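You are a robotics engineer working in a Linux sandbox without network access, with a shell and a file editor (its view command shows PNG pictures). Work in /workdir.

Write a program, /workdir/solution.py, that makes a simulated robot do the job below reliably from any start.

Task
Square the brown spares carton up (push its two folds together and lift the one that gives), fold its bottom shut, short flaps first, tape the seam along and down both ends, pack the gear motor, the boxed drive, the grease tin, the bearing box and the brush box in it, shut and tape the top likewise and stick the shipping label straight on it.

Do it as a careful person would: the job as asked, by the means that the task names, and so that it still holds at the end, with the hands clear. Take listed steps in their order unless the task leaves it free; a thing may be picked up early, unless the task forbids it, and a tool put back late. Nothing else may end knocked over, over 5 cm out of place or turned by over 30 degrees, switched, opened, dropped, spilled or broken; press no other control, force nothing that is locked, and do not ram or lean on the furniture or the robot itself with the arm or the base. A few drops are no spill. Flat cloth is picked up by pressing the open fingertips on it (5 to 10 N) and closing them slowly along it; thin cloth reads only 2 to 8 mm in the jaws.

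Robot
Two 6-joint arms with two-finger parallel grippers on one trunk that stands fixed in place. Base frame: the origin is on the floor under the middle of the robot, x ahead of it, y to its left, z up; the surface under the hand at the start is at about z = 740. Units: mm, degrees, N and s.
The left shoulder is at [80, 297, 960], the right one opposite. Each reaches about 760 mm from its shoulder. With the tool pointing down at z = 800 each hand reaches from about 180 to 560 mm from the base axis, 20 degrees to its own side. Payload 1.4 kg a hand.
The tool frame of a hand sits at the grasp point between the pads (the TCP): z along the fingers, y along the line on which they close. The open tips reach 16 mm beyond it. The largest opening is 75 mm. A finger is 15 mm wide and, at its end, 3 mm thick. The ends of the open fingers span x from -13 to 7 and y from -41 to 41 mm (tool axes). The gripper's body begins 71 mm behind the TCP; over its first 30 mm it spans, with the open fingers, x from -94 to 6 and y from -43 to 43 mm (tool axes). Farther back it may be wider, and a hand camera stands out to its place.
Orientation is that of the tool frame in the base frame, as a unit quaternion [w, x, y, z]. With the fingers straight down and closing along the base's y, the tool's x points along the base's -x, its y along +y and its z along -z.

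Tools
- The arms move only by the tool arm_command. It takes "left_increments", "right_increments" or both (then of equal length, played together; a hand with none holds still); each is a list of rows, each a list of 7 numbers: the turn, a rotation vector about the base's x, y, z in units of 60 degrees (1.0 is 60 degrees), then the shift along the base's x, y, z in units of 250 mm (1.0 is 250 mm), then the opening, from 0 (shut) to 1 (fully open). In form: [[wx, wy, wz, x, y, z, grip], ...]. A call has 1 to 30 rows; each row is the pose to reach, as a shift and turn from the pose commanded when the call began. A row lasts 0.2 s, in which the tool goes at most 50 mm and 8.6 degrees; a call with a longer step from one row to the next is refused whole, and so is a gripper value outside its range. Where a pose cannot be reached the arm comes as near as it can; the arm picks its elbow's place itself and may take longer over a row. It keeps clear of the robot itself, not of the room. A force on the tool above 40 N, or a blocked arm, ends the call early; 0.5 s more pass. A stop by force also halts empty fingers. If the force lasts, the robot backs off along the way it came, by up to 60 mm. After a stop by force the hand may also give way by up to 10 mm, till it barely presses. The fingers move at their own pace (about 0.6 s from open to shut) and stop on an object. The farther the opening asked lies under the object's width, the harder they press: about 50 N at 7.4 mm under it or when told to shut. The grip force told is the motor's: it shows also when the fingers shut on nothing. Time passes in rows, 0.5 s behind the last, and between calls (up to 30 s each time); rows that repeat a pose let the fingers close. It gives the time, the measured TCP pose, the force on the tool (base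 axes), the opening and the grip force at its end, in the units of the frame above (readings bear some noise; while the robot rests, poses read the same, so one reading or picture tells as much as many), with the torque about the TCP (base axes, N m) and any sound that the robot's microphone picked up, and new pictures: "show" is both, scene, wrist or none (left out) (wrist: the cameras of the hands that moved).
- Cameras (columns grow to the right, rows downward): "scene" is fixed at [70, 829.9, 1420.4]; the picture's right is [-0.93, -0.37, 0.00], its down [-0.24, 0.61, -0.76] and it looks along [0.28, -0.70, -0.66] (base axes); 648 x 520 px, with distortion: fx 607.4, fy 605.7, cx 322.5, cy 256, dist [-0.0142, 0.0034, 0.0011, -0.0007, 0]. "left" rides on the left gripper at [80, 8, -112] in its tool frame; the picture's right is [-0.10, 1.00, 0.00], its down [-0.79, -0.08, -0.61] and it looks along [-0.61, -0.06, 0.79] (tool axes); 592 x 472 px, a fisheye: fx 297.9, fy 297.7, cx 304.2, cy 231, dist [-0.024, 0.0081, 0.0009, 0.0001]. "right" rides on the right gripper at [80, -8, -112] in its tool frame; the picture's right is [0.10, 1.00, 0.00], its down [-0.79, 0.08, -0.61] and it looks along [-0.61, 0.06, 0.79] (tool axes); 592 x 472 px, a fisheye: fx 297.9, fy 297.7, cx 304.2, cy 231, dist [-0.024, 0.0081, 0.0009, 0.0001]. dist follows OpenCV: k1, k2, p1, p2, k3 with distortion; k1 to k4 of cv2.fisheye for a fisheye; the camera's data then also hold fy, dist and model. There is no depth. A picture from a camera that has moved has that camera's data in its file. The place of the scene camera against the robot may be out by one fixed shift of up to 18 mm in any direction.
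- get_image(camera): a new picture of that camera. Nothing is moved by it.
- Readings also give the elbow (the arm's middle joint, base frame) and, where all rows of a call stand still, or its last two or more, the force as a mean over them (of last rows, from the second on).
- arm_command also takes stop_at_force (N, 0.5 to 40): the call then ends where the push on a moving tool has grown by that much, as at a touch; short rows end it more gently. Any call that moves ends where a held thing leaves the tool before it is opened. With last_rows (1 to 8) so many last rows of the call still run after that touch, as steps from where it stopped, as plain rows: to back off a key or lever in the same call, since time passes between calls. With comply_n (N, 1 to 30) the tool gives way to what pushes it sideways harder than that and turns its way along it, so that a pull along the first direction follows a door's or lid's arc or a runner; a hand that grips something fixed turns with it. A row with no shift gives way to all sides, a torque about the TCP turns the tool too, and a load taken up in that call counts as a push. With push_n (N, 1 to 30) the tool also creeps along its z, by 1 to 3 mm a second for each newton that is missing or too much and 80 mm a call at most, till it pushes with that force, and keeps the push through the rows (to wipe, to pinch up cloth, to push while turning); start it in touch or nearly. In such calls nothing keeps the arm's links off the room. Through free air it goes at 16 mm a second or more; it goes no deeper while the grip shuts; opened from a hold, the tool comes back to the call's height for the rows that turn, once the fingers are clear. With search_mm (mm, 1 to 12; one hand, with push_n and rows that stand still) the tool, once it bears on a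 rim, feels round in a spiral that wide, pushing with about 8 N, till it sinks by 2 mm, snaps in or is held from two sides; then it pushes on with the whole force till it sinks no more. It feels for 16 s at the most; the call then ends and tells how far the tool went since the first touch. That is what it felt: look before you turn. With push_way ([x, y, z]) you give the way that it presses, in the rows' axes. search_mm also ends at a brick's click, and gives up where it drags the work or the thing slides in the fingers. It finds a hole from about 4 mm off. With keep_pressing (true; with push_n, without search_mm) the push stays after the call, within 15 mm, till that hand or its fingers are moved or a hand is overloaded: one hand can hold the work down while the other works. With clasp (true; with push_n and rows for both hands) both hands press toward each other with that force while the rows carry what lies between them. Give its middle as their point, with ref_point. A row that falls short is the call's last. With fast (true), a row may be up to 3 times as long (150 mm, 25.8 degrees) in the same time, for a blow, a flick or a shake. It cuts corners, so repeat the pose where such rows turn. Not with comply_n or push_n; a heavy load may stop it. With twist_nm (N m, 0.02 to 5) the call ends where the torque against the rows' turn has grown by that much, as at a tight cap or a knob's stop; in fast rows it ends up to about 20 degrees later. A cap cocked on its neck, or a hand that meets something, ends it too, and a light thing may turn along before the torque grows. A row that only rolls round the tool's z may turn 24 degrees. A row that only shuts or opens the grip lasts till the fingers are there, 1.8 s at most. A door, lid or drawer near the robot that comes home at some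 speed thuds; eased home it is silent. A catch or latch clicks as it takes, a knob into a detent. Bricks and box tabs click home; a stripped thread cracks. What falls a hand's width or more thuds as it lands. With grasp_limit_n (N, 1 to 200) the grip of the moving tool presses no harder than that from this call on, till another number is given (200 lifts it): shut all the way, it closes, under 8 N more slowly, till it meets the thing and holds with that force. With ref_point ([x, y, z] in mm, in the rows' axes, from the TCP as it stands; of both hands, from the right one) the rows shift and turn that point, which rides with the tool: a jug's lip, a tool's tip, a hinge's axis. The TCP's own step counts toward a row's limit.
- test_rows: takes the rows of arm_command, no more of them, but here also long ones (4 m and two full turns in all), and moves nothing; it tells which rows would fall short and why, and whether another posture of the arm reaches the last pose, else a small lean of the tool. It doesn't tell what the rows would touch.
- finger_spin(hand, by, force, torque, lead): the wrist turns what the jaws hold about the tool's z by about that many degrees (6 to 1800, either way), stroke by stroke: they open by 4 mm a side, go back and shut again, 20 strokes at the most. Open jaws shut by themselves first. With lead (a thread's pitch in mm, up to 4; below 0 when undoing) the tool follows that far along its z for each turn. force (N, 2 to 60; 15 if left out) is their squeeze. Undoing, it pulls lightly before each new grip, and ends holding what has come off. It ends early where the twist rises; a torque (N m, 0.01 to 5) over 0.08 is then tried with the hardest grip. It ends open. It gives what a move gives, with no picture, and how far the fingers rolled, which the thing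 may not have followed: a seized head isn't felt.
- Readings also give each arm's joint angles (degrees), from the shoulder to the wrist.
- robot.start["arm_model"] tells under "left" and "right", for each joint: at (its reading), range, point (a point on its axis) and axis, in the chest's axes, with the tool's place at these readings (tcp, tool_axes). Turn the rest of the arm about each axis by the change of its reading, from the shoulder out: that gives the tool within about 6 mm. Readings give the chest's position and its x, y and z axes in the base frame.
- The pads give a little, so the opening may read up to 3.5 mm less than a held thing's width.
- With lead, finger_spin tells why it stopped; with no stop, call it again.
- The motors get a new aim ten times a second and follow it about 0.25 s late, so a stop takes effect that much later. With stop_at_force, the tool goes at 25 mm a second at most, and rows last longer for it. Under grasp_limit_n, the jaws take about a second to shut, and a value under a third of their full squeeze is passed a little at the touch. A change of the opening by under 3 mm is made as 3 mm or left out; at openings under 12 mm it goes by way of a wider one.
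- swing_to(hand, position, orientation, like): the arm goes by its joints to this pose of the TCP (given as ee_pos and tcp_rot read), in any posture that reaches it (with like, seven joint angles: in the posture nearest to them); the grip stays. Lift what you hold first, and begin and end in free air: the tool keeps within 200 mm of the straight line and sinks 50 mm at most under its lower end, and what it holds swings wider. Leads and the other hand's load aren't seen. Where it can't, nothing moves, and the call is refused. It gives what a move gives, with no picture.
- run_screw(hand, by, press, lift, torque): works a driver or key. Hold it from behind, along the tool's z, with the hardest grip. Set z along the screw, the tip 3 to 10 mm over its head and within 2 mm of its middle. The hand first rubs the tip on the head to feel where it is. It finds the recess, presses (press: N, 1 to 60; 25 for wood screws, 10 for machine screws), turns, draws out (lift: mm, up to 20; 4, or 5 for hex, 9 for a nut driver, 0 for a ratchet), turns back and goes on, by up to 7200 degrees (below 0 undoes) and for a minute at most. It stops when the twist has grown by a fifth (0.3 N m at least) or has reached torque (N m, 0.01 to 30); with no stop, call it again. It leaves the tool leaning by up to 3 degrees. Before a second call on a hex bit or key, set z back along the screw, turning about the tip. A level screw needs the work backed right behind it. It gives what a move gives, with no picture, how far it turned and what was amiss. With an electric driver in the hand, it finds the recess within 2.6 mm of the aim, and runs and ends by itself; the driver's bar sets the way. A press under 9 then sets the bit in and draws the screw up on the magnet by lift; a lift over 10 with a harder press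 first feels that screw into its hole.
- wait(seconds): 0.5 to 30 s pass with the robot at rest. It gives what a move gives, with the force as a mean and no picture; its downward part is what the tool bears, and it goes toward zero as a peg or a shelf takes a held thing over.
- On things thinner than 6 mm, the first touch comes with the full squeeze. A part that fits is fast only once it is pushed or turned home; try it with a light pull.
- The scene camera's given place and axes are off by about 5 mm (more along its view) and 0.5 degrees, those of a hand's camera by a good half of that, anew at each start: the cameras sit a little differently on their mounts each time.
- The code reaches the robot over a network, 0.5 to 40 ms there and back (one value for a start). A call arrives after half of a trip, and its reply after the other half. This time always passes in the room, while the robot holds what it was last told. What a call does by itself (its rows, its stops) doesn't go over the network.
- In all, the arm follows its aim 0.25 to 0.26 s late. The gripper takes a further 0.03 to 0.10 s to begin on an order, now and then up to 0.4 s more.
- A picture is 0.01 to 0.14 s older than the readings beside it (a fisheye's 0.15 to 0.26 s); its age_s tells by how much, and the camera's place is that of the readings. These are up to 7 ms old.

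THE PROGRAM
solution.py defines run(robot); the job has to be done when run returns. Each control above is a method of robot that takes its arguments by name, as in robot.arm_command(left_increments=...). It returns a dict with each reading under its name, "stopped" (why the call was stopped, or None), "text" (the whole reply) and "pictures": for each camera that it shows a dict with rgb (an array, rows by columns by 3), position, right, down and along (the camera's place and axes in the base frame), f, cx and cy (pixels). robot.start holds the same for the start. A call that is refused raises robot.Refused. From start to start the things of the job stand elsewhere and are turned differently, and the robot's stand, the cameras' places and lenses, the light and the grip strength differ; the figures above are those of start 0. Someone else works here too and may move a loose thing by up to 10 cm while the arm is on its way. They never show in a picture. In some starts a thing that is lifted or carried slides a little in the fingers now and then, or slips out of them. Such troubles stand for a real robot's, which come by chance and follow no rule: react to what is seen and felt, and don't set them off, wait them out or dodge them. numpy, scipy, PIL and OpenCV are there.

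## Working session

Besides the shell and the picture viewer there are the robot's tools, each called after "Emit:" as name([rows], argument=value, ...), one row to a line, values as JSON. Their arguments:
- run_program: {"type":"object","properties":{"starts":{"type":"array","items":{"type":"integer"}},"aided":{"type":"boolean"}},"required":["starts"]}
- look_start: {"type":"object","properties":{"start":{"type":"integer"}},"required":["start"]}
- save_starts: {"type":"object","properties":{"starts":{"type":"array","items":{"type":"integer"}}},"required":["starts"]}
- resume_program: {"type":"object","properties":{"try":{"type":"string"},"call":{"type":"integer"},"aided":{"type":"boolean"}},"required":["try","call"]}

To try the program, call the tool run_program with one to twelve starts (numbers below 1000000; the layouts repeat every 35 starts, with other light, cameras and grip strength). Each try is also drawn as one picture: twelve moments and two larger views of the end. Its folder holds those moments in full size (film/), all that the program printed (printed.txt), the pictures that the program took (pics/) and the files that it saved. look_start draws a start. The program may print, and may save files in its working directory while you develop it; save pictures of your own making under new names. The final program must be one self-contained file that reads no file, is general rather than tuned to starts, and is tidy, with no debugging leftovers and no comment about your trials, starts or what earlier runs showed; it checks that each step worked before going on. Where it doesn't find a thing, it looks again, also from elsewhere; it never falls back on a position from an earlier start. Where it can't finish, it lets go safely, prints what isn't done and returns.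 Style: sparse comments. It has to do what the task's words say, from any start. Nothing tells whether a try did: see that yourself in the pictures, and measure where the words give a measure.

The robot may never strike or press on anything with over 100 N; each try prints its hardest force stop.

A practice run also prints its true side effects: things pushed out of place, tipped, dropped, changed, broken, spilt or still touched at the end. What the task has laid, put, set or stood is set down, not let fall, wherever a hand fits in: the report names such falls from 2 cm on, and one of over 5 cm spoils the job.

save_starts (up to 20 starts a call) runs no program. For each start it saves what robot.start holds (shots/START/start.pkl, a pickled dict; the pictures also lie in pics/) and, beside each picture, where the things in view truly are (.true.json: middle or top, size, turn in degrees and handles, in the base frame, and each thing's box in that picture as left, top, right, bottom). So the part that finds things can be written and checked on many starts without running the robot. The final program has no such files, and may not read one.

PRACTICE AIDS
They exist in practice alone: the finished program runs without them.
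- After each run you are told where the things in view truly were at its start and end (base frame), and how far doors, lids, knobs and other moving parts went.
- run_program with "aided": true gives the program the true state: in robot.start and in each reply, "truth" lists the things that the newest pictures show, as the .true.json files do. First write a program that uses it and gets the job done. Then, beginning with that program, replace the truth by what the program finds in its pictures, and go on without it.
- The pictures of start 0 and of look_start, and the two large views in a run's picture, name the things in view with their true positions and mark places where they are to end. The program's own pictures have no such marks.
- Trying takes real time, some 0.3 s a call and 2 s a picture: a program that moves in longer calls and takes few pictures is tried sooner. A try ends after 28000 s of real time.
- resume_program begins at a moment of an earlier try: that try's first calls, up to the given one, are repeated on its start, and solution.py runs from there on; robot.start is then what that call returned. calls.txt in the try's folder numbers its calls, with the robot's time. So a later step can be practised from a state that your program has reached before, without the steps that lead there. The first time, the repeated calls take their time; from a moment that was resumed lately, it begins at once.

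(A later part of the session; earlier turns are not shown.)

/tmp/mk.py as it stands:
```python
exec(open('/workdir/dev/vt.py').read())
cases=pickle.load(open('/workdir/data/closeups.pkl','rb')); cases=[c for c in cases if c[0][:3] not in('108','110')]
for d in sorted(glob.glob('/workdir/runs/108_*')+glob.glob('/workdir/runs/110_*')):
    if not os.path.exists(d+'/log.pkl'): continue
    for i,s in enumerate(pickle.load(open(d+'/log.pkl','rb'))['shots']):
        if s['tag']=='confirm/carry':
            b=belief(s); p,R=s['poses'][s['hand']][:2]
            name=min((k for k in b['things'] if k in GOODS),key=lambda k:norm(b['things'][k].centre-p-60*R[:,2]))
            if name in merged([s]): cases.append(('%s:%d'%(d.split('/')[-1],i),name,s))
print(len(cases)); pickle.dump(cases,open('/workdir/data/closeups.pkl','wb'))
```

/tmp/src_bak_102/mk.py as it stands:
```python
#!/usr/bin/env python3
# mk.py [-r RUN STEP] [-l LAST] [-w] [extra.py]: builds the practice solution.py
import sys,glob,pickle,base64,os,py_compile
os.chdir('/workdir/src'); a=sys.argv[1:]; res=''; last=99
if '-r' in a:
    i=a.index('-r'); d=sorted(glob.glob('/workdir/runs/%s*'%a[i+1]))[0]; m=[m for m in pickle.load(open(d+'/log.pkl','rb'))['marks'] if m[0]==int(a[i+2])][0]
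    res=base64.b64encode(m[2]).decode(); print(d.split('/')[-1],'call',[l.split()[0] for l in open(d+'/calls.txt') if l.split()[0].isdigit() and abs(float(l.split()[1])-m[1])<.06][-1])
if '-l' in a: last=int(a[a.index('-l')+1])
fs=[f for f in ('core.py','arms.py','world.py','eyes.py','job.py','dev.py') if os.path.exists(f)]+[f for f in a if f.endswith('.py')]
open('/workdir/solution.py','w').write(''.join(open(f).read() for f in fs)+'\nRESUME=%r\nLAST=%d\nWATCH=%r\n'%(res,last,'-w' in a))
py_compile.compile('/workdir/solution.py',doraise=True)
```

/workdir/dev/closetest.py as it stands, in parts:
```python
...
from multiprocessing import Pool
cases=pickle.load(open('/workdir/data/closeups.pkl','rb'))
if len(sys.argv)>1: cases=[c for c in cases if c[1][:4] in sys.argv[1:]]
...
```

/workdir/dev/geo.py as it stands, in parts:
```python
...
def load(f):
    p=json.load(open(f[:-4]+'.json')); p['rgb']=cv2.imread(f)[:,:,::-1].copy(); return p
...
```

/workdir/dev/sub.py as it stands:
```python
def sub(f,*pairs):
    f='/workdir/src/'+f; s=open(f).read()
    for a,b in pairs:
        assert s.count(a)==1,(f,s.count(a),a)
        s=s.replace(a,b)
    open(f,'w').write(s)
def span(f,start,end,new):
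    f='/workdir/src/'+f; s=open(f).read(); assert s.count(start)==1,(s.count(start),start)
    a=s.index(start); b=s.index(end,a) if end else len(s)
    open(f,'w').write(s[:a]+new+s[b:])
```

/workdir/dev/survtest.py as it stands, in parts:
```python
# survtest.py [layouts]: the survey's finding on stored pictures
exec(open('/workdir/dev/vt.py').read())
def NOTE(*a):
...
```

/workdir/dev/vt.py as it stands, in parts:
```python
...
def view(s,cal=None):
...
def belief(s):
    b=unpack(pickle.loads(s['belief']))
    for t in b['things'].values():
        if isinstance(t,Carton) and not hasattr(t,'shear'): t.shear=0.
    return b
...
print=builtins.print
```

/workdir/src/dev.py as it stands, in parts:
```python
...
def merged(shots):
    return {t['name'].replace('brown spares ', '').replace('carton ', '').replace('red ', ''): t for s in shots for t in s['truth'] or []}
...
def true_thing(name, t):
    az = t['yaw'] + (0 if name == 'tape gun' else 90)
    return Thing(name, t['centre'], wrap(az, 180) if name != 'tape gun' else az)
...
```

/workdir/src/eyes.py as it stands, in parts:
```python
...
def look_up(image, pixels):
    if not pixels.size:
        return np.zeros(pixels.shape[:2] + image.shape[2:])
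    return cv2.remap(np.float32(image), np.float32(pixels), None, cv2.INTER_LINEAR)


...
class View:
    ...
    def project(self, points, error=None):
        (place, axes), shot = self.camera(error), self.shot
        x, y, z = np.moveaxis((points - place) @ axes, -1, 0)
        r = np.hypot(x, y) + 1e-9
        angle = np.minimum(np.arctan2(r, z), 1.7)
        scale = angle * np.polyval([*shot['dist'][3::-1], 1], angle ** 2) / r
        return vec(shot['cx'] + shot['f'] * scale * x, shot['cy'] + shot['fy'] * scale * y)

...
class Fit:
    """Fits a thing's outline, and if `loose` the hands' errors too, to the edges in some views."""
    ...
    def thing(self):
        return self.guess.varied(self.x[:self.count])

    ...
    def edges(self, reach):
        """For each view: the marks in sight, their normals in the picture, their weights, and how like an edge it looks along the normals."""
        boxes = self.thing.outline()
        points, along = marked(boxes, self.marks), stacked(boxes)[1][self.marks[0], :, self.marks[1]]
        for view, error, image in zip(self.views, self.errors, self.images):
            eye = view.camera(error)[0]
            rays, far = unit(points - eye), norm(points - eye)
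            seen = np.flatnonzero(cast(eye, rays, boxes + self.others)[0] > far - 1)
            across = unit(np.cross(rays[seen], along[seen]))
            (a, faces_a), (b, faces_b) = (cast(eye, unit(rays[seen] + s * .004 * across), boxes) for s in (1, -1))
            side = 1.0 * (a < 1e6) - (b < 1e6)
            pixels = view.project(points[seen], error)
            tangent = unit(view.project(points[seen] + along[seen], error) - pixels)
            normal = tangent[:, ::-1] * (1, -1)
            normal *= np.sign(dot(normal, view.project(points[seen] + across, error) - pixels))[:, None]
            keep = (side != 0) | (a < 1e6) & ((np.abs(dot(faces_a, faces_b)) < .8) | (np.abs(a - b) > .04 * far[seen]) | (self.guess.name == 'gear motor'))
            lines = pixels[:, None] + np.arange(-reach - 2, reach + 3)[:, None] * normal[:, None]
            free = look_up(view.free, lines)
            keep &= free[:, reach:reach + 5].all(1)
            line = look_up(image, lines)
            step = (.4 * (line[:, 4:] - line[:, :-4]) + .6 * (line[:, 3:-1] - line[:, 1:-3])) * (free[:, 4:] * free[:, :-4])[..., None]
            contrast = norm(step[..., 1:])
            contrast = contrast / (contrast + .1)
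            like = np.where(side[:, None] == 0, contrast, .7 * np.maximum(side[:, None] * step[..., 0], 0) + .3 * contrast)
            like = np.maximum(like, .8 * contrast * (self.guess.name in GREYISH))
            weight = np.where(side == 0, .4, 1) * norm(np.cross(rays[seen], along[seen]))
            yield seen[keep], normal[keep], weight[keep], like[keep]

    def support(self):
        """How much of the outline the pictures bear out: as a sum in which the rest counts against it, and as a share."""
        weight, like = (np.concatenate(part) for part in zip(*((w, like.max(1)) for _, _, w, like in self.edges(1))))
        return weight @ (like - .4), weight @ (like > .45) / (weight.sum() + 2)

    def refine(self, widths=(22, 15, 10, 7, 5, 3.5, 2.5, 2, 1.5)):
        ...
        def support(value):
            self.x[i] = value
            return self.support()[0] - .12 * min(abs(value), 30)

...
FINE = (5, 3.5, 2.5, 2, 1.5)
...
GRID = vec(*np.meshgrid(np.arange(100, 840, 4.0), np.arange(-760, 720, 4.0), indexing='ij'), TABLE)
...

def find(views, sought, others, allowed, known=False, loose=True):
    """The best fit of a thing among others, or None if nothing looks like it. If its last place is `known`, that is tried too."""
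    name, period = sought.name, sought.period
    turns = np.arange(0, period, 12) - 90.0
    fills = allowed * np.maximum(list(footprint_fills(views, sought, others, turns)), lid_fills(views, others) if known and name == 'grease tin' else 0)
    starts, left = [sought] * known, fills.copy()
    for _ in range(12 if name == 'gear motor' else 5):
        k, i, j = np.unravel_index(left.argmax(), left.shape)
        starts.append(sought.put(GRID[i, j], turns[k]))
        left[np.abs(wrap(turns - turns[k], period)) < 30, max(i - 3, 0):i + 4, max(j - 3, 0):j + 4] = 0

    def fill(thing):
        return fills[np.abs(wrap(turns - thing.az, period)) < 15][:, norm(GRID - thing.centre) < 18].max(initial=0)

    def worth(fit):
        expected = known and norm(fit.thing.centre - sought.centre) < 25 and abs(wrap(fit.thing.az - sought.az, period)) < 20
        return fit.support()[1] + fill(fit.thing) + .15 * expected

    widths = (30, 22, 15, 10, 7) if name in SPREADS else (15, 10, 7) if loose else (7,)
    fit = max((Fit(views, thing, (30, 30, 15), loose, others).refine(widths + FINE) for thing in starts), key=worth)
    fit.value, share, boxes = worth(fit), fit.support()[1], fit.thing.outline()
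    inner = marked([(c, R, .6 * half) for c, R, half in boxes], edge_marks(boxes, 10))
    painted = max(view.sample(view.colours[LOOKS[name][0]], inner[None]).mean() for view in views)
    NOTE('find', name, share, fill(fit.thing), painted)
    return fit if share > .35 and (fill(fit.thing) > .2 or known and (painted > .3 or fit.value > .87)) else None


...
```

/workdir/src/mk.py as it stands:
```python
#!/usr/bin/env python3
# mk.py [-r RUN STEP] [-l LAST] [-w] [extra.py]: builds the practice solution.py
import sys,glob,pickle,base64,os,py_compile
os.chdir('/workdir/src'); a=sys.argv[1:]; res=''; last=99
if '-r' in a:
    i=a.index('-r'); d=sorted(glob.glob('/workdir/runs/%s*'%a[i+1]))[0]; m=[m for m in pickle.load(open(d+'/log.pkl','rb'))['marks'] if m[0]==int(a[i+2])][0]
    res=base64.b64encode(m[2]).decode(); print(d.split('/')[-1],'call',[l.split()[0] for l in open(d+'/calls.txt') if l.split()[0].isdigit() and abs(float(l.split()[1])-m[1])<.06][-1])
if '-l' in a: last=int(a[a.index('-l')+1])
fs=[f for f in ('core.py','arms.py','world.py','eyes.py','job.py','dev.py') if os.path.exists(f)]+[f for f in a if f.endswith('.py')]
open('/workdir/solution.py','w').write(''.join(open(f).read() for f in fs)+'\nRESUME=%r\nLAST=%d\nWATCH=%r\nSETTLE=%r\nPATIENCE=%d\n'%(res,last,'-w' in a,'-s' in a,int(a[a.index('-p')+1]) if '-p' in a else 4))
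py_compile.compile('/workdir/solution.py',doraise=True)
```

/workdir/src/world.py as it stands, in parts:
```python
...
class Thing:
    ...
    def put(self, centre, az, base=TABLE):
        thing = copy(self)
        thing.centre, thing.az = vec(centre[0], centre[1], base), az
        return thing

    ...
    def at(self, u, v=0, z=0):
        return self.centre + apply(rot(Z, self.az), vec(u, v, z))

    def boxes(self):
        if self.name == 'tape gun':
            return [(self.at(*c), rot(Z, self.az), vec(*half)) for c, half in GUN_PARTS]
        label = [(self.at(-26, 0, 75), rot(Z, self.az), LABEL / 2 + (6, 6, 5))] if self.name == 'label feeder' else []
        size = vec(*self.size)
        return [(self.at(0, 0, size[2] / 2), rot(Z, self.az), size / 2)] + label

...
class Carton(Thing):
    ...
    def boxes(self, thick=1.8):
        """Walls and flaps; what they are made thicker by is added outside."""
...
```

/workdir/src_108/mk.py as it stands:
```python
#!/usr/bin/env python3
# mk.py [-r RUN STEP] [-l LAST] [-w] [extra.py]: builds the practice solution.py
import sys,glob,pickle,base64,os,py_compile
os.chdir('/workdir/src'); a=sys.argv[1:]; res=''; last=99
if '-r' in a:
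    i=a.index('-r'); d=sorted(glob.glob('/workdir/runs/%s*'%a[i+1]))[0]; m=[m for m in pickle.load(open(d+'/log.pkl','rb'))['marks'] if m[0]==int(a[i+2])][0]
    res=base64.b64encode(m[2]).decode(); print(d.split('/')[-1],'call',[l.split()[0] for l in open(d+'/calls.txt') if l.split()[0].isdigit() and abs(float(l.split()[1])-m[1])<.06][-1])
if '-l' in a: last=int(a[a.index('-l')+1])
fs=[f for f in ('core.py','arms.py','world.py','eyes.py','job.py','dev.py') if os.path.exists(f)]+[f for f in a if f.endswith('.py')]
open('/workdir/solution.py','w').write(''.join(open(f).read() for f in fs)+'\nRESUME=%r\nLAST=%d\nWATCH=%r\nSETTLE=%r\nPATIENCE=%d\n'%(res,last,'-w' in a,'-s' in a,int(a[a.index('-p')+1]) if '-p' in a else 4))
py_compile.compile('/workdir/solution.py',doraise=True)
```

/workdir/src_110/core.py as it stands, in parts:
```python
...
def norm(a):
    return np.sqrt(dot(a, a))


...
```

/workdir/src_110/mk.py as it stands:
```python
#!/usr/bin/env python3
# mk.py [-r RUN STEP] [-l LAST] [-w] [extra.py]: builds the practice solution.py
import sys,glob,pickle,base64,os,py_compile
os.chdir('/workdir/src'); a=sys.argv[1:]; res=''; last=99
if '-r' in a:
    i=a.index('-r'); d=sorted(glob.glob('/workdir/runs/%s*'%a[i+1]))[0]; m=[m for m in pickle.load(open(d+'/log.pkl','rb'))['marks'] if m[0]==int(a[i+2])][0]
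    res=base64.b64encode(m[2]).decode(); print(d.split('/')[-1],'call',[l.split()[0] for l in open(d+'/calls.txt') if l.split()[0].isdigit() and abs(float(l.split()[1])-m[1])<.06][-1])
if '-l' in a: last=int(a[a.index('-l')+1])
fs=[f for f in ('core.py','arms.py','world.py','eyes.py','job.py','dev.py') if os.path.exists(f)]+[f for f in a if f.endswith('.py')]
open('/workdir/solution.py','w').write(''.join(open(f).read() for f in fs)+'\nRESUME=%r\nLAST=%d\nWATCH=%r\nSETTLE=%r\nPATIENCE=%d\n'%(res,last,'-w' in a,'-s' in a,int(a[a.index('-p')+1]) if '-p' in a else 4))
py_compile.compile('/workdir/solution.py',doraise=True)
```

View /tmp/m.png

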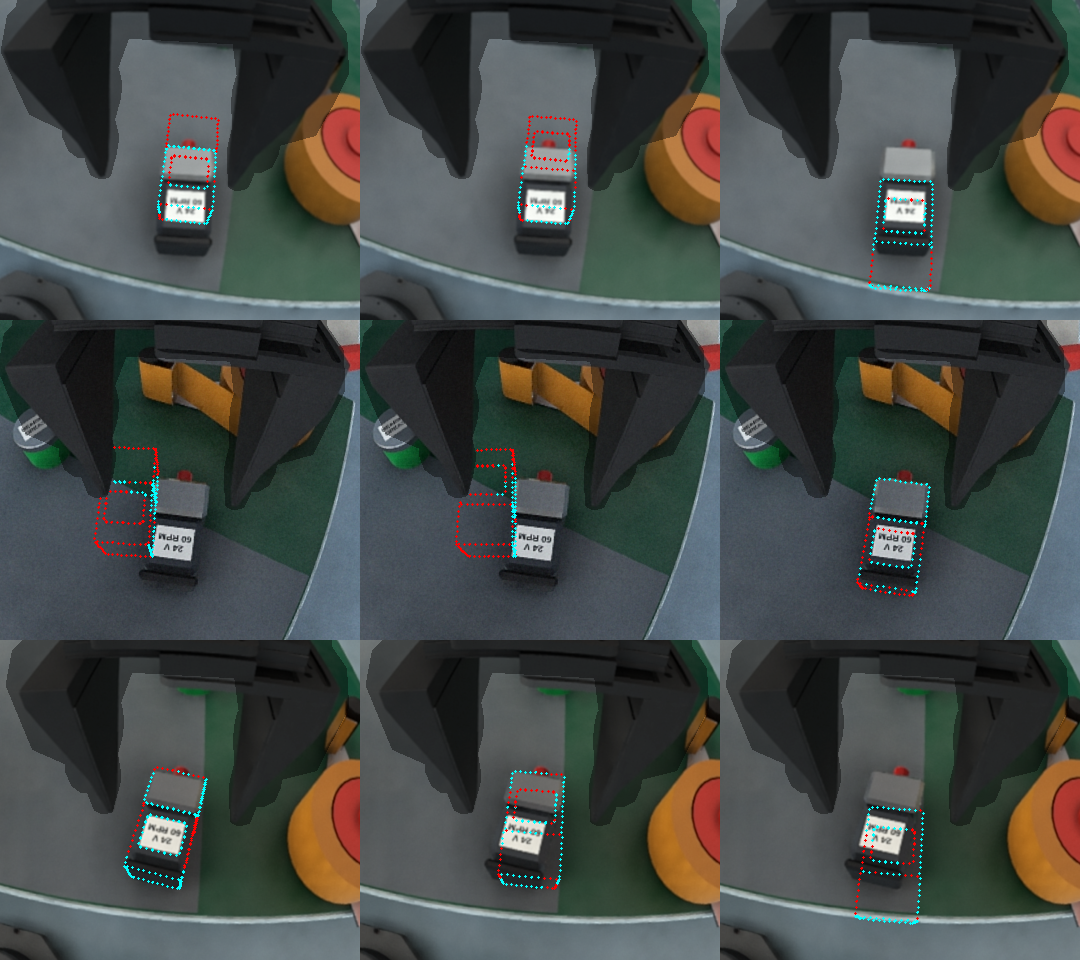

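```bash
cd /workdir; cat > /tmp/e4.py <<'EOF'
exec(open('/workdir/dev/sub.py').read())
sub('eyes.py',("""        return fit.support()[1] + fill(fit.thing) + .15 * expected
""","""        return fit.support()[1] + fill(fit.thing) + .15 * expected + .4 * (name == 'gear motor' and red_cap(fit))
"""),("""def find(views, sought""","""def red_cap(fit):
    \"\"\"How plainly the cap on the motor's shaft shows where the fit has it.\"\"\"
    points = fit.thing.at(*np.meshgrid(np.arange(40, 57, 2), np.arange(-6, 7, 2)), 23)
    return max(np.percentile(look_up(view.colours['red'] * view.free, view.project(points, error)), 85) for view, error in zip(fit.views, fit.errors))


def find(views, sought"""))
EOF
python /tmp/e4.py; cat > /tmp/t32.py <<'EOF'
exec(open('/workdir/dev/vt.py').read())
from multiprocessing import Pool
def NOTE(*a): pass
cases=[c for c in pickle.load(open('/workdir/data/closeups.pkl','rb')) if c[1]=='gear motor']
def one(c):
    tag,name,s=c; v=view(s); b=belief(s); g=b['things'][name]; others=[x for k,t in b['things'].items() if k!=name for x in t.boxes()]
    f=find([v],g,others,norm(GRID-g.centre)<130,True); T=true_thing(name,merged([s])[name])
    o=Fit([v],f.thing.put(f.thing.at(-28),f.thing.az+180),(30,30,15),True,others).refine((15,10,7)+FINE)
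    return '%.1f/%.1f%s'%(red_cap(f),red_cap(o),'' if norm(f.thing.centre-T.centre)<28 else '!'+tag)
print(*Pool(2).map(one,cases))
EOF
python /tmp/t32.py; cat dev/survtest.py
```

```text
1.0/0.0 1.0/0.0 1.0/0.0 1.0/0.0 1.0/0.0 1.0/0.0 1.0/0.0 1.0/0.0 1.0/0.0 1.0/0.0 1.0/0.0 1.0/0.0 1.0/0.0 1.0/0.0 1.0/0.0 1.0/0.0 1.0/0.0 1.0/0.0 1.0/0.0 1.0/0.0 1.0/0.0 1.0/0.0 1.0/0.0 0.8/0.0 1.0/0.0 1.0/0.0 1.0/0.0 1.0/0.0 1.0/0.0 1.0/0.0 1.0/0.0 1.0/0.0 1.0/0.0 1.0/0.0 1.0/0.0 1.0/0.0 1.0/0.0 0.9/0.0 1.0/0.0 1.0/0.0 1.0/0.0!108_start26:46 0.0/0.0 1.0/0.0 0.5/0.0 1.0/0.0 1.0/0.0 1.0/0.0 1.0/0.0 1.0/0.0 0.0/0.0 1.0/0.0 1.0/0.0 1.0/0.0 1.0/0.0 1.0/0.0 1.0/0.0 0.6/0.0 0.3/0.0 0.1/0.0 1.0/0.0 1.0/0.0 1.0/0.0 1.0/0.0 1.0/0.0 1.0/0.0 1.0/0.0 1.0/0.0 1.0/0.0 0.7/0.0 1.0/0.0!110_start31:42 1.0/0.0 1.0/0.0 1.0/0.0 0.0/0.0 0.0/0.0 0.0/0.0 0.0/0.0 0.0/0.0 0.0/0.0 0.0/0.0 0.0/0.0 1.0/0.0 1.0/0.0 1.0/0.0 1.0/0.0
# survtest.py [layouts]: the survey's finding on stored pictures
exec(open('/workdir/dev/vt.py').read())
def NOTE(*a):
    if a[1] in GREYISH: print('  %s %.2f %.2f'%(a[1][:4],a[2],a[3]),end='')
for n in sys.argv[1:] or sorted(int(f.split('survey')[-1][:-4]) for f in glob.glob('/workdir/data/survey*.pkl')):
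    S=pickle.load(open('/workdir/data/survey%s.pkl'%n,'rb')); V=[view(s,Calibration()) for s in S]; t=merged(S); print(n,len(S),end=' ')
    flat=find(V,Thing('flat carton',X,0),[],1)
    if flat: corner,things=find_all(flat); print('',corner[:2],*[compare(v,t) for v in things.values()])
    else: print('no flat')
```

```bash
cd /workdir; time python dev/survtest.py 2>&1 | cut -c1-200; cd src; ./mk.py -w -p 5
```

```text
0 6   grea 1.00 0.59  gear 0.94 0.71 [ 196. -640.] flat(-12,4,0) tape(-11,6,2) labe(-12,7,0) boxe(-10,11,-1) bear(-13,7,-3) brus(-13,6,0) grea(-8,4,0) gear(-12,10,1)
1 6   grea 1.00 0.55  gear 0.88 0.80 [ 236. -680.] flat(-8,5,1) tape(-4,10,3) labe(-13,9,1) boxe(-12,7,1) bear(-16,10,2) brus(-13,9,2) grea(1,9,0) gear(6,8,-2)
2 6   grea 0.98 0.47  gear 0.94 0.74 [ 348. -544.] flat(1,-4,0) tape(-7,-4,0) labe(6,-9,-2) boxe(7,-4,-1) bear(9,-6,-9) brus(7,0,-2) grea(-7,-4,0) gear(-9,2,-1)
3 4   grea 0.96 0.46  gear 0.94 0.77 [ 300. -588.] flat(-11,2,1) tape(-8,3,2) labe(-15,4,0) boxe(-14,5,0) bear(-14,4,0) brus(-14,3,1) grea(-3,6,0) gear(-10,3,-2)
4 4   grea 0.97 0.38  gear 0.95 0.73 [ 300. -692.] flat(-5,0,0) tape(-6,-1,1) labe(-4,1,-1) boxe(-2,3,1) bear(-5,1,-4) brus(-5,0,2) grea(-7,2,0) gear(-11,1,0)
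6 4   grea 0.99 0.54  gear 0.91 0.68 [ 192. -684.] flat(-3,4,1) tape(0,5,2) labe(-6,4,0) boxe(-5,5,0) bear(-8,6,1) brus(-8,6,0) grea(-3,8,0) gear(7,5,-1)
7 6   grea 0.99 0.55  gear 0.88 0.74 [ 188. -744.] flat(-13,2,-1) tape(-17,0,-1) labe(-9,0,-1) boxe(-8,3,0) bear(-11,3,1) brus(-9,6,0) grea(-21,-2,0) gear(-20,-3,-2)
8 4   grea 0.99 0.39  gear 0.91 0.59 [ 356. -704.] flat(-5,-9,-1) tape(-10,-8,0) labe(-2,-13,-2) boxe(2,-5,-2) bear(-2,-7,-2) brus(1,-10,-2) grea(-15,-10,0) gear(-10,-4,1)
9 4   grea 0.99 0.42  gear 0.93 0.74 [ 348. -588.] flat(-9,1,1) tape(-7,3,1) labe(-11,2,0) boxe(-9,2,1) bear(-11,2,3) brus(-10,3,0) grea(-8,7,0) gear(-2,8,2)
10 4   grea 0.99 0.65  gear 0.98 0.67 [ 296. -640.] flat(-9,2,0) tape(-7,3,1) labe(-12,4,1) boxe(-9,4,-1) bear(-11,2,1) brus(-11,4,2) grea(-6,1,0) gear(-9,9,0)
11 4   grea 0.99 0.59  gear 0.95 0.62 [ 256. -644.] flat(-11,4,2) tape(-4,3,1) labe(-19,9,1) boxe(-19,2,1) bear(-22,8,11) brus(-17,5,5) grea(1,2,0) gear(-6,1,2)
12 4   grea 0.99 0.55  gear 0.80 0.33 [ 292. -684.] flat(2,7,2) tape(9,10,3) labe(-8,10,2) boxe(-3,8,2) bear(-4,5,5) brus(-7,8,2) grea(13,7,0) gear(14,6,24)
13 6   grea 0.98 0.49  gear 0.92 0.67 [ 240. -740.] flat(-14,2,0) tape(-15,2,1) labe(-11,3,0) boxe(-11,4,0) bear(-12,5,2) brus(-12,3,1) grea(-16,2,0) gear(-10,3,4)
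14 6   grea 1.00 0.52  gear 0.94 0.78 [ 296. -696.] flat(-10,-3,-1) tape(-10,-2,1) labe(-10,-3,-1) boxe(-8,-1,0) bear(-8,-1,0) brus(-7,-2,3) grea(-13,-2,0) gear(-16,0,-1)
15 6   grea 0.99 0.53  gear 0.93 0.68 [ 236. -692.] flat(-12,-2,-1) tape(-17,-3,0) labe(-4,-6,-2) boxe(-5,2,-1) bear(-3,0,-1) brus(-5,-2,1) grea(-23,-4,0) gear(-24,-1,0)
16 6   grea 1.00 0.60  gear 0.94 0.67 [ 252. -640.] flat(-6,-1,0) tape(-6,0,1) labe(-7,-1,0) boxe(-5,2,0) bear(-7,0,0) brus(-7,-1,7) grea(-7,1,0) gear(-1,3,-2)
17 6   grea 0.99 0.58  gear 0.92 0.71 [ 180. -636.] flat(-12,7,1) tape(-6,8,3) labe(-18,7,1) boxe(-18,8,1) bear(-20,9,4) brus(-17,9,1) grea(-4,10,0) gear(-1,-2,2)
18 6   grea 0.99 0.40  gear 0.92 0.72 [ 296. -588.] flat(-7,6,1) tape(-5,7,2) labe(-11,6,0) boxe(-10,8,0) bear(-12,6,0) brus(-9,5,0) grea(-4,11,0) gear(0,3,2)
19 6   grea 0.98 0.54  gear 0.92 0.74 [ 236. -604.] flat(-5,-11,-2) tape(-13,-11,-1) labe(2,-16,-1) boxe(6,-5,-1) bear(7,-6,-1) brus(4,-9,-3) grea(-14,-13,0) gear(-14,-14,-1)
20 6   grea 0.97 0.52  gear 0.89 0.68 [ 224. -688.] flat(-15,5,1) tape(-8,4,2) labe(-22,9,1) boxe(-23,10,2) bear(-26,5,0) brus(-24,8,0) grea(-1,6,0) gear(1,3,-1)
21 6   grea 1.00 0.61  gear 0.94 0.68 [ 252. -640.] flat(-2,1,0) tape(-4,2,1) labe(0,-1,-1) boxe(3,3,-1) bear(2,4,0) brus(3,2,-1) grea(-4,1,0) gear(-1,8,0)
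22 6   grea 0.99 0.49  gear 0.90 0.54 [ 348. -536.] flat(-10,-1,0) tape(-12,1,1) labe(-9,-2,-1) boxe(-6,3,-1) bear(-8,2,2) brus(-10,1,-6) grea(-15,3,0) gear(-7,2,1)
23 6   grea 0.99 0.45  gear 0.97 0.71 [ 336. -736.] flat(-16,6,0) tape(-13,7,2) labe(-19,8,0) boxe(-16,7,0) bear(-19,7,3) brus(-19,6,0) grea(-14,6,0) gear(-12,11,0)
24 6   grea 0.98 0.37  gear 0.89 0.72 [ 348. -740.] flat(-7,3,0) tape? labe(-10,2,0) boxe(-7,5,1) bear(-8,4,1) brus(-9,5,2) grea(-3,5,0) gear(-9,4,1)
25 6   grea 0.99 0.60  gear 0.94 0.78 [ 188. -732.] flat(-7,5,1) tape(-4,8,3) labe(-11,8,0) boxe(-9,8,0) bear(-9,5,2) brus(-9,6,0) grea(-3,9,0) gear(2,2,0)
real	2m19.922s
user	2m19.509s
sys	0m0.368s
```

Emit:
run_program(starts=[0,1,2,3,5,6,7,8,9,10,11,12], aided=true)

```text
start 0: the program ran to its end; ended at 936 s after 486 calls; force stops 0; side effects: none; picture: runs/111_start0/film.png
truly, at the start (base frame, mm): brown spares carton middle [306.0, 88.0, 742.0], turned -78.0 degrees; gear motor middle [311.0, -376.0, 760.0], turned 22.0 degrees; brown spares carton inside top [262.0, 80.0, 823.0], turned -78.0 degrees; boxed drive middle [294.0, 433.0, 756.0], turned -154.0 degrees; grease tin middle [425.0, -377.0, 760.0], turned 178.0 degrees; bearing box middle [464.0, 373.0, 754.0], turned 94.0 degrees; brush box middle [532.0, 153.0, 751.0], turned 51.0 degrees; shipping label middle [555.0, 337.0, 815.0], turned -98.0 degrees; brown spares carton left wall middle [299.0, 123.0, 748.0], turned to 2.0 degrees (shut 90.0, open 0.0); brown spares carton left top flap middle [384.0, 140.0, 748.0], turned to 0.0 degrees (shut 90.0, open 0.0); brown spares carton left bottom flap middle [213.0, 105.0, 748.0], turned to 0.0 degrees (shut 90.0, open 0.0); brown spares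 carton front top flap middle [395.0, 107.0, 742.0], turned to 0.0 degrees (shut 90.0, open 0.0); brown spares carton front bottom flap middle [216.0, 70.0, 742.0], turned to 0.0 degrees (shut 90.0, open 0.0); red tape gun middle [453.0, -222.0, 769.0], turned 10.0 degrees; label feeder middle [581.0, 334.0, 777.0], turned -98.0 degrees; brown spares carton right bottom flap middle [259.0, -120.0, 745.0], turned to -0.0 degrees (shut 90.0, open 0.0)
truly, at the end (base frame, mm): brown spares carton middle [439.0, 78.0, 792.0], turned -26.0 degrees; shipping label middle [429.0, 40.0, 845.0], turned -114.0 degrees; brown spares carton left top flap middle [334.0, 38.0, 839.0], turned to 90.0 degrees (shut 90.0, open 0.0); brown spares carton back top flap middle [384.0, -32.0, 843.0], turned to 90.2 degrees (shut 90.0, open 0.0); red tape gun middle [451.0, -215.0, 769.0], turned 12.0 degrees; brown spares carton back wall middle [366.0, -69.0, 792.0], turned to 89.5 degrees (shut 90.0, open 0.0); brown spares carton left wall middle [297.0, 56.0, 792.0], turned to 90.5 degrees (shut 90.0, open 0.0); brown spares carton front top flap middle [421.0, 41.0, 843.0], turned to 90.3 degrees (shut 90.0, open 0.0); label feeder middle [581.0, 334.0, 777.0], turned -97.0 degrees; brown spares carton right wall middle [507.0, -47.0, 792.0], turned to 90.5 degrees (shut 90.0, open 0.0)
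truly, parts that move: brown spares carton left wall turns from 90 (shut) to 0 (open) degrees: 2 at the start, 2 to 135 on the way, 90.5 at the end; brown spares carton left top flap turns from 90 (shut) to 0 (open) degrees: 0 at the start, -72.9 to 123.3 on the way, 90 at the end; brown spares carton left bottom flap turns from 90 (shut) to 0 (open) degrees: 0 at the start, 0 to 141.4 on the way, 89.7 at the end; brown spares carton front top flap turns from 90 (shut) to 0 (open) degrees: 0 at the start, -1.6 to 90.3 on the way, 90.3 at the end; brown spares carton front bottom flap turns from 90 (shut) to 0 (open) degrees: 0 at the start, -2.5 to 90.3 on the way, 90 at the end; brown spares carton right bottom flap turns from 90 (shut) to 0 (open) degrees: -0 at the start, -0 to 145.9 on the way, 89.7 at the end; brown spares carton back bottom flap turns from 90 (shut) to 0 (open) degrees: 0 at the start, -2 to 90.3 on the way, 90 at the end; brown spares carton right wall turns from 90 (shut) to 0 (open) degrees: 2 at the start, 2 to 135 on the way, 90.5 at the end

start 1: the program ran to its end; ended at 909 s after 462 calls; force stops 0; side effects: none; picture: runs/111_start1/film.png
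truly, at the start (base frame, mm): brown spares carton middle [391.0, 66.0, 742.0], turned -86.0 degrees; gear motor middle [335.0, -458.0, 760.0], turned -75.0 degrees; brown spares carton inside top [346.0, 63.0, 823.0], turned -86.0 degrees; boxed drive middle [310.0, 331.0, 756.0], turned -178.0 degrees; grease tin middle [477.0, -464.0, 760.0], turned 87.0 degrees; bearing box middle [414.0, 459.0, 754.0], turned 63.0 degrees; brush box middle [475.0, 320.0, 751.0], turned -141.0 degrees; shipping label middle [614.0, 288.0, 815.0], turned -102.0 degrees; brown spares carton left bottom flap middle [301.0, 95.0, 748.0], turned to 0.0 degrees (shut 90.0, open 0.0); brown spares carton left wall middle [388.0, 101.0, 748.0], turned to 2.0 degrees (shut 90.0, open 0.0); brown spares carton front bottom flap middle [299.0, 60.0, 742.0], turned to 0.0 degrees (shut 90.0, open 0.0); brown spares carton left top flap middle [476.0, 106.0, 748.0], turned to 0.0 degrees (shut 90.0, open 0.0); brown spares carton front top flap middle [482.0, 72.0, 742.0], turned to 0.0 degrees (shut 90.0, open 0.0); red tape gun middle [509.0, -275.0, 769.0], turned 25.0 degrees; label feeder middle [640.0, 282.0, 777.0], turned -102.0 degrees; brown spares carton back bottom flap middle [310.0, -100.0, 751.0], turned to 0.0 degrees (shut 90.0, open 0.0)
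truly, at the end (base frame, mm): brown spares carton middle [435.0, 69.0, 792.0], turned -30.0 degrees; shipping label middle [417.0, 21.0, 845.0], turned -119.0 degrees; brown spares carton left top flap middle [329.0, 35.0, 839.0], turned to 90.0 degrees (shut 90.0, open 0.0); brown spares carton left wall middle [294.0, 54.0, 792.0], turned to 89.2 degrees (shut 90.0, open 0.0); brown spares carton back top flap middle [376.0, -39.0, 843.0], turned to 90.2 degrees (shut 90.0, open 0.0); brown spares carton front top flap middle [415.0, 33.0, 843.0], turned to 90.3 degrees (shut 90.0, open 0.0); brown spares carton back wall middle [356.0, -75.0, 792.0], turned to 90.8 degrees (shut 90.0, open 0.0); red tape gun middle [510.0, -278.0, 769.0], turned 26.0 degrees; brown spares carton right top flap middle [462.0, -41.0, 839.0], turned to 90.0 degrees (shut 90.0, open 0.0); brown spares carton right wall middle [497.0, -61.0, 792.0], turned to 89.2 degrees (shut 90.0, open 0.0); label feeder middle [640.0, 282.0, 777.0], turned -102.0 degrees
truly, parts that move: brown spares carton left bottom flap turns from 90 (shut) to 0 (open) degrees: 0 at the start, 0 to 142.2 on the way, 89.7 at the end; brown spares carton left wall turns from 90 (shut) to 0 (open) degrees: 2 at the start, 2 to 135 on the way, 89.2 at the end; brown spares carton front bottom flap turns from 90 (shut) to 0 (open) degrees: 0 at the start, -2.6 to 90.3 on the way, 90 at the end; brown spares carton left top flap turns from 90 (shut) to 0 (open) degrees: 0 at the start, -73.3 to 125.1 on the way, 90 at the end; brown spares carton front top flap turns from 90 (shut) to 0 (open) degrees: 0 at the start, -3.2 to 90.3 on the way, 90.3 at the end; brown spares carton back bottom flap turns from 90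 (shut) to 0 (open) degrees: 0 at the start, -2.3 to 90.3 on the way, 90 at the end; brown spares carton right bottom flap turns from 90 (shut) to 0 (open) degrees: -0 at the start, -0 to 142.7 on the way, 89.7 at the end; brown spares carton right wall turns from 90 (shut) to 0 (open) degrees: 2 at the start, 2 to 135 on the way, 89.2 at the end

start 2: the program ran to its end; ended at 1024 s after 528 calls; force stops 0; side effects: none; picture: runs/111_start2/film.png
truly, at the start (base frame, mm): brown spares carton middle [523.0, 211.0, 742.0], turned -109.0 degrees; gear motor middle [473.0, -277.0, 760.0], turned 7.0 degrees; brown spares carton inside top [480.0, 226.0, 823.0], turned -109.0 degrees; boxed drive middle [522.0, 407.0, 756.0], turned 80.0 degrees; grease tin middle [566.0, -283.0, 760.0], turned 164.0 degrees; bearing box middle [577.0, 588.0, 754.0], turned 179.0 degrees; brush box middle [393.0, 453.0, 751.0], turned -47.0 degrees; shipping label middle [642.0, 466.0, 815.0], turned -107.0 degrees; red tape gun middle [604.0, -129.0, 769.0], turned 4.0 degrees
truly, at the end (base frame, mm): brown spares carton middle [480.0, 133.0, 792.0], turned -21.0 degrees; shipping label middle [468.0, 95.0, 845.0], turned -110.0 degrees; brown spares carton left top flap middle [379.0, 84.0, 839.0], turned to 90.0 degrees (shut 90.0, open 0.0); brown spares carton left wall middle [341.0, 98.0, 792.0], turned to 90.5 degrees (shut 90.0, open 0.0); brown spares carton front top flap middle [465.0, 95.0, 843.0], turned to 90.3 degrees (shut 90.0, open 0.0); brown spares carton back top flap middle [435.0, 19.0, 843.0], turned to 90.2 degrees (shut 90.0, open 0.0); brown spares carton back wall middle [420.0, -19.0, 792.0], turned to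 89.5 degrees (shut 90.0, open 0.0); brown spares carton right top flap middle [521.0, 30.0, 839.0], turned to 90.0 degrees (shut 90.0, open 0.0)
truly, parts that move: brown spares carton left bottom flap turns from 90 (shut) to 0 (open) degrees: 0 at the start, 0 to 144.6 on the way, 89.7 at the end; brown spares carton front bottom flap turns from 90 (shut) to 0 (open) degrees: 0 at the start, -2.3 to 90.3 on the way, 90 at the end; brown spares carton back bottom flap turns from 90 (shut) to 0 (open) degrees: 0 at the start, -3 to 90.3 on the way, 90 at the end; brown spares carton right bottom flap turns from 90 (shut) to 0 (open) degrees: -0 at the start, -0 to 141.9 on the way, 89.7 at the end; brown spares carton left wall turns from 90 (shut) to 0 (open) degrees: 2 at the start, 2 to 135 on the way, 90.5 at the end; brown spares carton back wall turns from 90 (shut) to 0 (open) degrees: 178 at the start, 45 to 178 on the way, 89.5 at the end; brown spares carton right wall turns from 90 (shut) to 0 (open) degrees: 2 at the start, 2 to 92.3 on the way, 90.5 at the end; brown spares carton right top flap turns from 90 (shut) to 0 (open) degrees: -0 at the start, -73.7 to 128.5 on the way, 90 at the end
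AGAIN t=623 pack the brush box the brush box has moved ['pack:1918', 'carry:1877', 'confirm:1095']
AGAIN t=988 put the gun back stopped in row 7 (right hand): the held thing left the tool; the commanded pose is now the measured one ['return_gun:1593', 'put_gun:1471', 'travel:995']

start 3: the program ran to its end; ended at 1026 s after 542 calls; force stops 0; side effects: none; picture: runs/111_start3/film.png
truly, at the start (base frame, mm): gear motor middle [365.0, -367.0, 760.0], turned 75.0 degrees; brown spares carton inside top [440.0, 180.0, 823.0], turned -90.0 degrees; boxed drive middle [359.0, 504.0, 756.0], turned 76.0 degrees; grease tin middle [607.0, -336.0, 760.0], turned 38.0 degrees; bearing box middle [502.0, 378.0, 754.0], turned 21.0 degrees; brush box middle [404.0, 419.0, 751.0], turned 16.0 degrees; shipping label middle [605.0, 395.0, 815.0], turned -90.0 degrees; brown spares carton back bottom flap middle [394.0, 20.0, 751.0], turned to 0.0 degrees (shut 90.0, open 0.0); brown spares carton left bottom flap middle [398.0, 215.0, 748.0], turned to 0.0 degrees (shut 90.0, open 0.0); brown spares carton front bottom flap middle [394.0, 180.0, 742.0], turned to 0.0 degrees (shut 90.0, open 0.0); brown spares carton back wall middle [485.0, 20.0, 751.0], turned to 178.0 degrees (shut 90.0, open 0.0); brown spares carton left wall middle [485.0, 215.0, 748.0], turned to 2.0 degrees (shut 90.0, open 0.0); brown spares carton left top flap middle [572.0, 215.0, 748.0], turned to 0.0 degrees (shut 90.0, open 0.0); red tape gun middle [509.0, -196.0, 769.0], turned 10.0 degrees; brown spares carton back top flap middle [576.0, 20.0, 751.0], turned to 0.0 degrees (shut 90.0, open 0.0); label feeder middle [631.0, 395.0, 777.0], turned -90.0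 degrees
truly, at the end (base frame, mm): brown spares carton middle [437.0, 90.0, 792.0], turned -25.0 degrees; shipping label middle [417.0, 39.0, 845.0], turned -116.0 degrees; brown spares carton left top flap middle [336.0, 49.0, 839.0], turned to 90.0 degrees (shut 90.0, open 0.0); brown spares carton front top flap middle [419.0, 54.0, 843.0], turned to 90.3 degrees (shut 90.0, open 0.0); brown spares carton left wall middle [298.0, 66.0, 792.0], turned to 88.1 degrees (shut 90.0, open 0.0); brown spares carton back top flap middle [388.0, -23.0, 843.0], turned to 90.2 degrees (shut 90.0, open 0.0); brown spares carton back wall middle [371.0, -59.0, 792.0], turned to 91.9 degrees (shut 90.0, open 0.0); red tape gun middle [509.0, -188.0, 769.0], turned 11.0 degrees; brown spares carton right top flap middle [472.0, -18.0, 839.0], turned to 90.0 degrees (shut 90.0, open 0.0); brown spares carton right wall middle [509.0, -35.0, 792.0], turned to 88.1 degrees (shut 90.0, open 0.0); label feeder middle [631.0, 395.0, 777.0], turned -90.0 degrees
truly, parts that move: brown spares carton back bottom flap turns from 90 (shut) to 0 (open) degrees: 0 at the start, -3.3 to 90.3 on the way, 90 at the end; brown spares carton left bottom flap turns from 90 (shut) to 0 (open) degrees: 0 at the start, 0 to 143.7 on the way, 89.7 at the end; brown spares carton front bottom flap turns from 90 (shut) to 0 (open) degrees: 0 at the start, -5.8 to 90.3 on the way, 90 at the end; brown spares carton back wall turns from 90 (shut) to 0 (open) degrees: 178 at the start, 45 to 178 on the way, 91.9 at the end; brown spares carton left wall turns from 90 (shut) to 0 (open) degrees: 2 at the start, 2 to 135 on the way, 88.1 at the end; brown spares carton left top flap turns from 90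 (shut) to 0 (open) degrees: 0 at the start, -72.9 to 131.2 on the way, 90 at the end; brown spares carton back top flap turns from 90 (shut) to 0 (open) degrees: 0 at the start, -8.8 to 90.3 on the way, 90.2 at the end; brown spares carton front top flap turns from 90 (shut) to 0 (open) degrees: 0 at the start, -3 to 90.3 on the way, 90.3 at the end
AGAIN t=437 pack the gear motor stopped in row 10 (right hand): the held thing left the tool; the commanded pose is now the measured one ['pack:1918', 'carry:1890', 'put:1861']
AGAIN t=468 pack the gear motor stopped in row 6 (right hand): the held thing left the tool; the commanded pose is now the measured one ['pack:1918', 'carry:1888', 'move:355']

start 5: the program ran to its end; ended at 936 s after 493 calls; force stops 0; side effects: none; picture: runs/111_start5/film.png
truly, at the start (base frame, mm): brown spares carton middle [385.0, 80.0, 742.0], turned -90.0 degrees; gear motor middle [311.0, -405.0, 760.0], turned -94.0 degrees; brown spares carton inside top [340.0, 80.0, 823.0], turned -90.0 degrees; boxed drive middle [587.0, 87.0, 756.0], turned -173.0 degrees; grease tin middle [374.0, -472.0, 760.0], turned 178.0 degrees; bearing box middle [252.0, 440.0, 754.0], turned -60.0 degrees; brush box middle [502.0, 400.0, 751.0], turned -91.0 degrees; shipping label middle [505.0, 295.0, 815.0], turned -90.0 degrees; label feeder middle [531.0, 295.0, 777.0], turned -90.0 degrees; brown spares carton left wall middle [385.0, 115.0, 748.0], turned to 2.0 degrees (shut 90.0, open 0.0); red tape gun middle [409.0, -296.0, 769.0], turned 10.0 degrees; brown spares carton left bottom flap middle [298.0, 115.0, 748.0], turned to 0.0 degrees (shut 90.0, open 0.0); brown spares carton left top flap middle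 [472.0, 115.0, 748.0], turned to 0.0 degrees (shut 90.0, open 0.0); brown spares carton front bottom flap middle [294.0, 80.0, 742.0], turned to 0.0 degrees (shut 90.0, open 0.0); brown spares carton front top flap middle [476.0, 80.0, 742.0], turned to 0.0 degrees (shut 90.0, open 0.0); brown spares carton right bottom flap middle [298.0, -115.0, 745.0], turned to -0.0 degrees (shut 90.0, open 0.0)
truly, at the end (base frame, mm): brown spares carton middle [434.0, 68.0, 792.0], turned -26.0 degrees; shipping label middle [413.0, 15.0, 845.0], turned -117.0 degrees; red tape gun middle [413.0, -289.0, 769.0], turned 12.0 degrees; brown spares carton back top flap middle [379.0, -42.0, 843.0], turned to 89.7 degrees (shut 90.0, open 0.0); brown spares carton back wall middle [361.0, -78.0, 792.0], turned to 89.8 degrees (shut 90.0, open 0.0); brown spares carton left top flap middle [329.0, 29.0, 839.0], turned to 90.0 degrees (shut 90.0, open 0.0); brown spares carton left wall middle [293.0, 47.0, 792.0], turned to 90.2 degrees (shut 90.0, open 0.0); brown spares carton front top flap middle [416.0, 32.0, 843.0], turned to 90.3 degrees (shut 90.0, open 0.0); brown spares carton right top flap middle [466.0, -38.0, 839.0], turned to 90.0 degrees (shut 90.0, open 0.0); label feeder middle [531.0, 295.0, 777.0], turned -90.0 degrees; brown spares carton right wall middle [502.0, -57.0, 792.0], turned to 90.2 degrees (shut 90.0, open 0.0)
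truly, parts that move: brown spares carton left wall turns from 90 (shut) to 0 (open) degrees: 2 at the start, 2 to 135 on the way, 90.2 at the end; brown spares carton left bottom flap turns from 90 (shut) to 0 (open) degrees: 0 at the start, 0 to 143.3 on the way, 89.7 at the end; brown spares carton left top flap turns from 90 (shut) to 0 (open) degrees: 0 at the start, -73.6 to 127.1 on the way, 90 at the end; brown spares carton front bottom flap turns from 90 (shut) to 0 (open) degrees: 0 at the start, -2.6 to 90.3 on the way, 90 at the end; brown spares carton front top flap turns from 90 (shut) to 0 (open) degrees: 0 at the start, -1.6 to 90.3 on the way, 90.3 at the end; brown spares carton right bottom flap turns from 90 (shut) to 0 (open) degrees: -0 at the start, -0 to 143.3 on the way, 89.7 at the end; brown spares carton back bottom flap turns from 90 (shut) to 0 (open) degrees: 0 at the start, -2 to 90.3 on the way, 90 at the end; brown spares carton right wall turns from 90 (shut) to 0 (open) degrees: 2 at the start, 2 to 135 on the way, 90.2 at the end

start 6: the program ran to its end; ended at 954 s after 496 calls; force stops 0; side effects: none; picture: runs/111_start6/film.png
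truly, at the start (base frame, mm): gear motor middle [311.0, -405.0, 760.0], turned -94.0 degrees; brown spares carton inside top [340.0, 80.0, 823.0], turned -90.0 degrees; boxed drive middle [362.0, 272.0, 756.0], turned 123.0 degrees; grease tin middle [509.0, -427.0, 760.0], turned -96.0 degrees; bearing box middle [326.0, 384.0, 754.0], turned -171.0 degrees; brush box middle [443.0, 428.0, 751.0], turned 85.0 degrees; shipping label middle [505.0, 295.0, 815.0], turned -90.0 degrees; brown spares carton left bottom flap middle [298.0, 115.0, 748.0], turned to 0.0 degrees (shut 90.0, open 0.0); brown spares carton left wall middle [385.0, 115.0, 748.0], turned to 2.0 degrees (shut 90.0, open 0.0); brown spares carton front bottom flap middle [294.0, 80.0, 742.0], turned to 0.0 degrees (shut 90.0, open 0.0); red tape gun middle [409.0, -296.0, 769.0], turned 10.0 degrees; brown spares carton left top flap middle [472.0, 115.0, 748.0], turned to 0.0 degrees (shut 90.0, open 0.0); label feeder middle [531.0, 295.0, 777.0], turned -90.0 degrees; brown spares carton front top flap middle [476.0, 80.0, 742.0], turned to 0.0 degrees (shut 90.0, open 0.0); brown spares carton back bottom flap middle [294.0, -80.0, 751.0], turned to 0.0 degrees (shut 90.0, open 0.0); brown spares carton back wall middle [385.0, -80.0, 751.0], turned to 178.0 degrees (shut 90.0, open 0.0)
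truly, at the end (base frame, mm): brown spares carton middle [440.0, 73.0, 792.0], turned -29.0 degrees; shipping label middle [418.0, 31.0, 845.0], turned -119.0 degrees; red tape gun middle [424.0, -291.0, 769.0], turned 12.0 degrees; brown spares carton left top flap middle [333.0, 39.0, 839.0], turned to 90.0 degrees (shut 90.0, open 0.0); brown spares carton back top flap middle [379.0, -34.0, 843.0], turned to 90.2 degrees (shut 90.0, open 0.0); brown spares carton back wall middle [359.0, -69.0, 792.0], turned to 89.8 degrees (shut 90.0, open 0.0); brown spares carton left wall middle [298.0, 59.0, 792.0], turned to 90.2 degrees (shut 90.0, open 0.0); brown spares carton front top flap middle [420.0, 38.0, 843.0], turned to 90.3 degrees (shut 90.0, open 0.0); label feeder middle [531.0, 295.0, 777.0], turned -90.0 degrees; brown spares carton right top flap middle [466.0, -35.0, 839.0], turned to 90.0 degrees (shut 90.0, open 0.0)
truly, parts that move: brown spares carton left bottom flap turns from 90 (shut) to 0 (open) degrees: 0 at the start, 0 to 140.8 on the way, 89.7 at the end; brown spares carton left wall turns from 90 (shut) to 0 (open) degrees: 2 at the start, 2 to 135 on the way, 90.2 at the end; brown spares carton front bottom flap turns from 90 (shut) to 0 (open) degrees: 0 at the start, -3.2 to 90.3 on the way, 90 at the end; brown spares carton left top flap turns from 90 (shut) to 0 (open) degrees: 0 at the start, -72.9 to 127.7 on the way, 90 at the end; brown spares carton front top flap turns from 90 (shut) to 0 (open) degrees: 0 at the start, -3.3 to 90.3 on the way, 90.3 at the end; brown spares carton back bottom flap turns from 90 (shut) to 0 (open) degrees: 0 at the start, -3.2 to 90.3 on the way, 90 at the end; brown spares carton back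 wall turns from 90 (shut) to 0 (open) degrees: 178 at the start, 45 to 178 on the way, 89.8 at the end; brown spares carton right bottom flap turns from 90 (shut) to 0 (open) degrees: -0 at the start, -0 to 148.6 on the way, 89.7 at the end

start 7: the program ran to its end; ended at 963 s after 491 calls; force stops 0; side effects: none; picture: runs/111_start7/film.png
truly, at the start (base frame, mm): brown spares carton middle [321.0, 17.0, 742.0], turned -93.0 degrees; gear motor middle [269.0, -492.0, 760.0], turned 179.0 degrees; brown spares carton inside top [276.0, 19.0, 823.0], turned -93.0 degrees; boxed drive middle [405.0, 271.0, 756.0], turned -11.0 degrees; grease tin middle [568.0, -505.0, 760.0], turned 53.0 degrees; bearing box middle [302.0, 240.0, 754.0], turned 55.0 degrees; brush box middle [352.0, 368.0, 751.0], turned 55.0 degrees; shipping label middle [529.0, 239.0, 815.0], turned -79.0 degrees; red tape gun middle [465.0, -347.0, 769.0], turned 2.0 degrees; brown spares carton right wall middle [310.0, -178.0, 745.0], turned to 2.0 degrees (shut 90.0, open 0.0); brown spares carton right bottom flap middle [223.0, -173.0, 745.0], turned to -0.0 degrees (shut 90.0, open 0.0); brown spares carton right top flap middle [397.0, -183.0, 745.0], turned to -0.0 degrees (shut 90.0, open 0.0); brown spares carton back wall middle [312.0, -143.0, 751.0], turned to 178.0 degrees (shut 90.0, open 0.0); brown spares carton back bottom flap middle [221.0, -138.0, 751.0], turned to 0.0 degrees (shut 90.0, open 0.0); brown spares carton back top flap middle [403.0, -148.0, 751.0], turned to 0.0 degrees (shut 90.0, open 0.0); label feeder middle [555.0, 244.0, 777.0], turned -79.0 degrees
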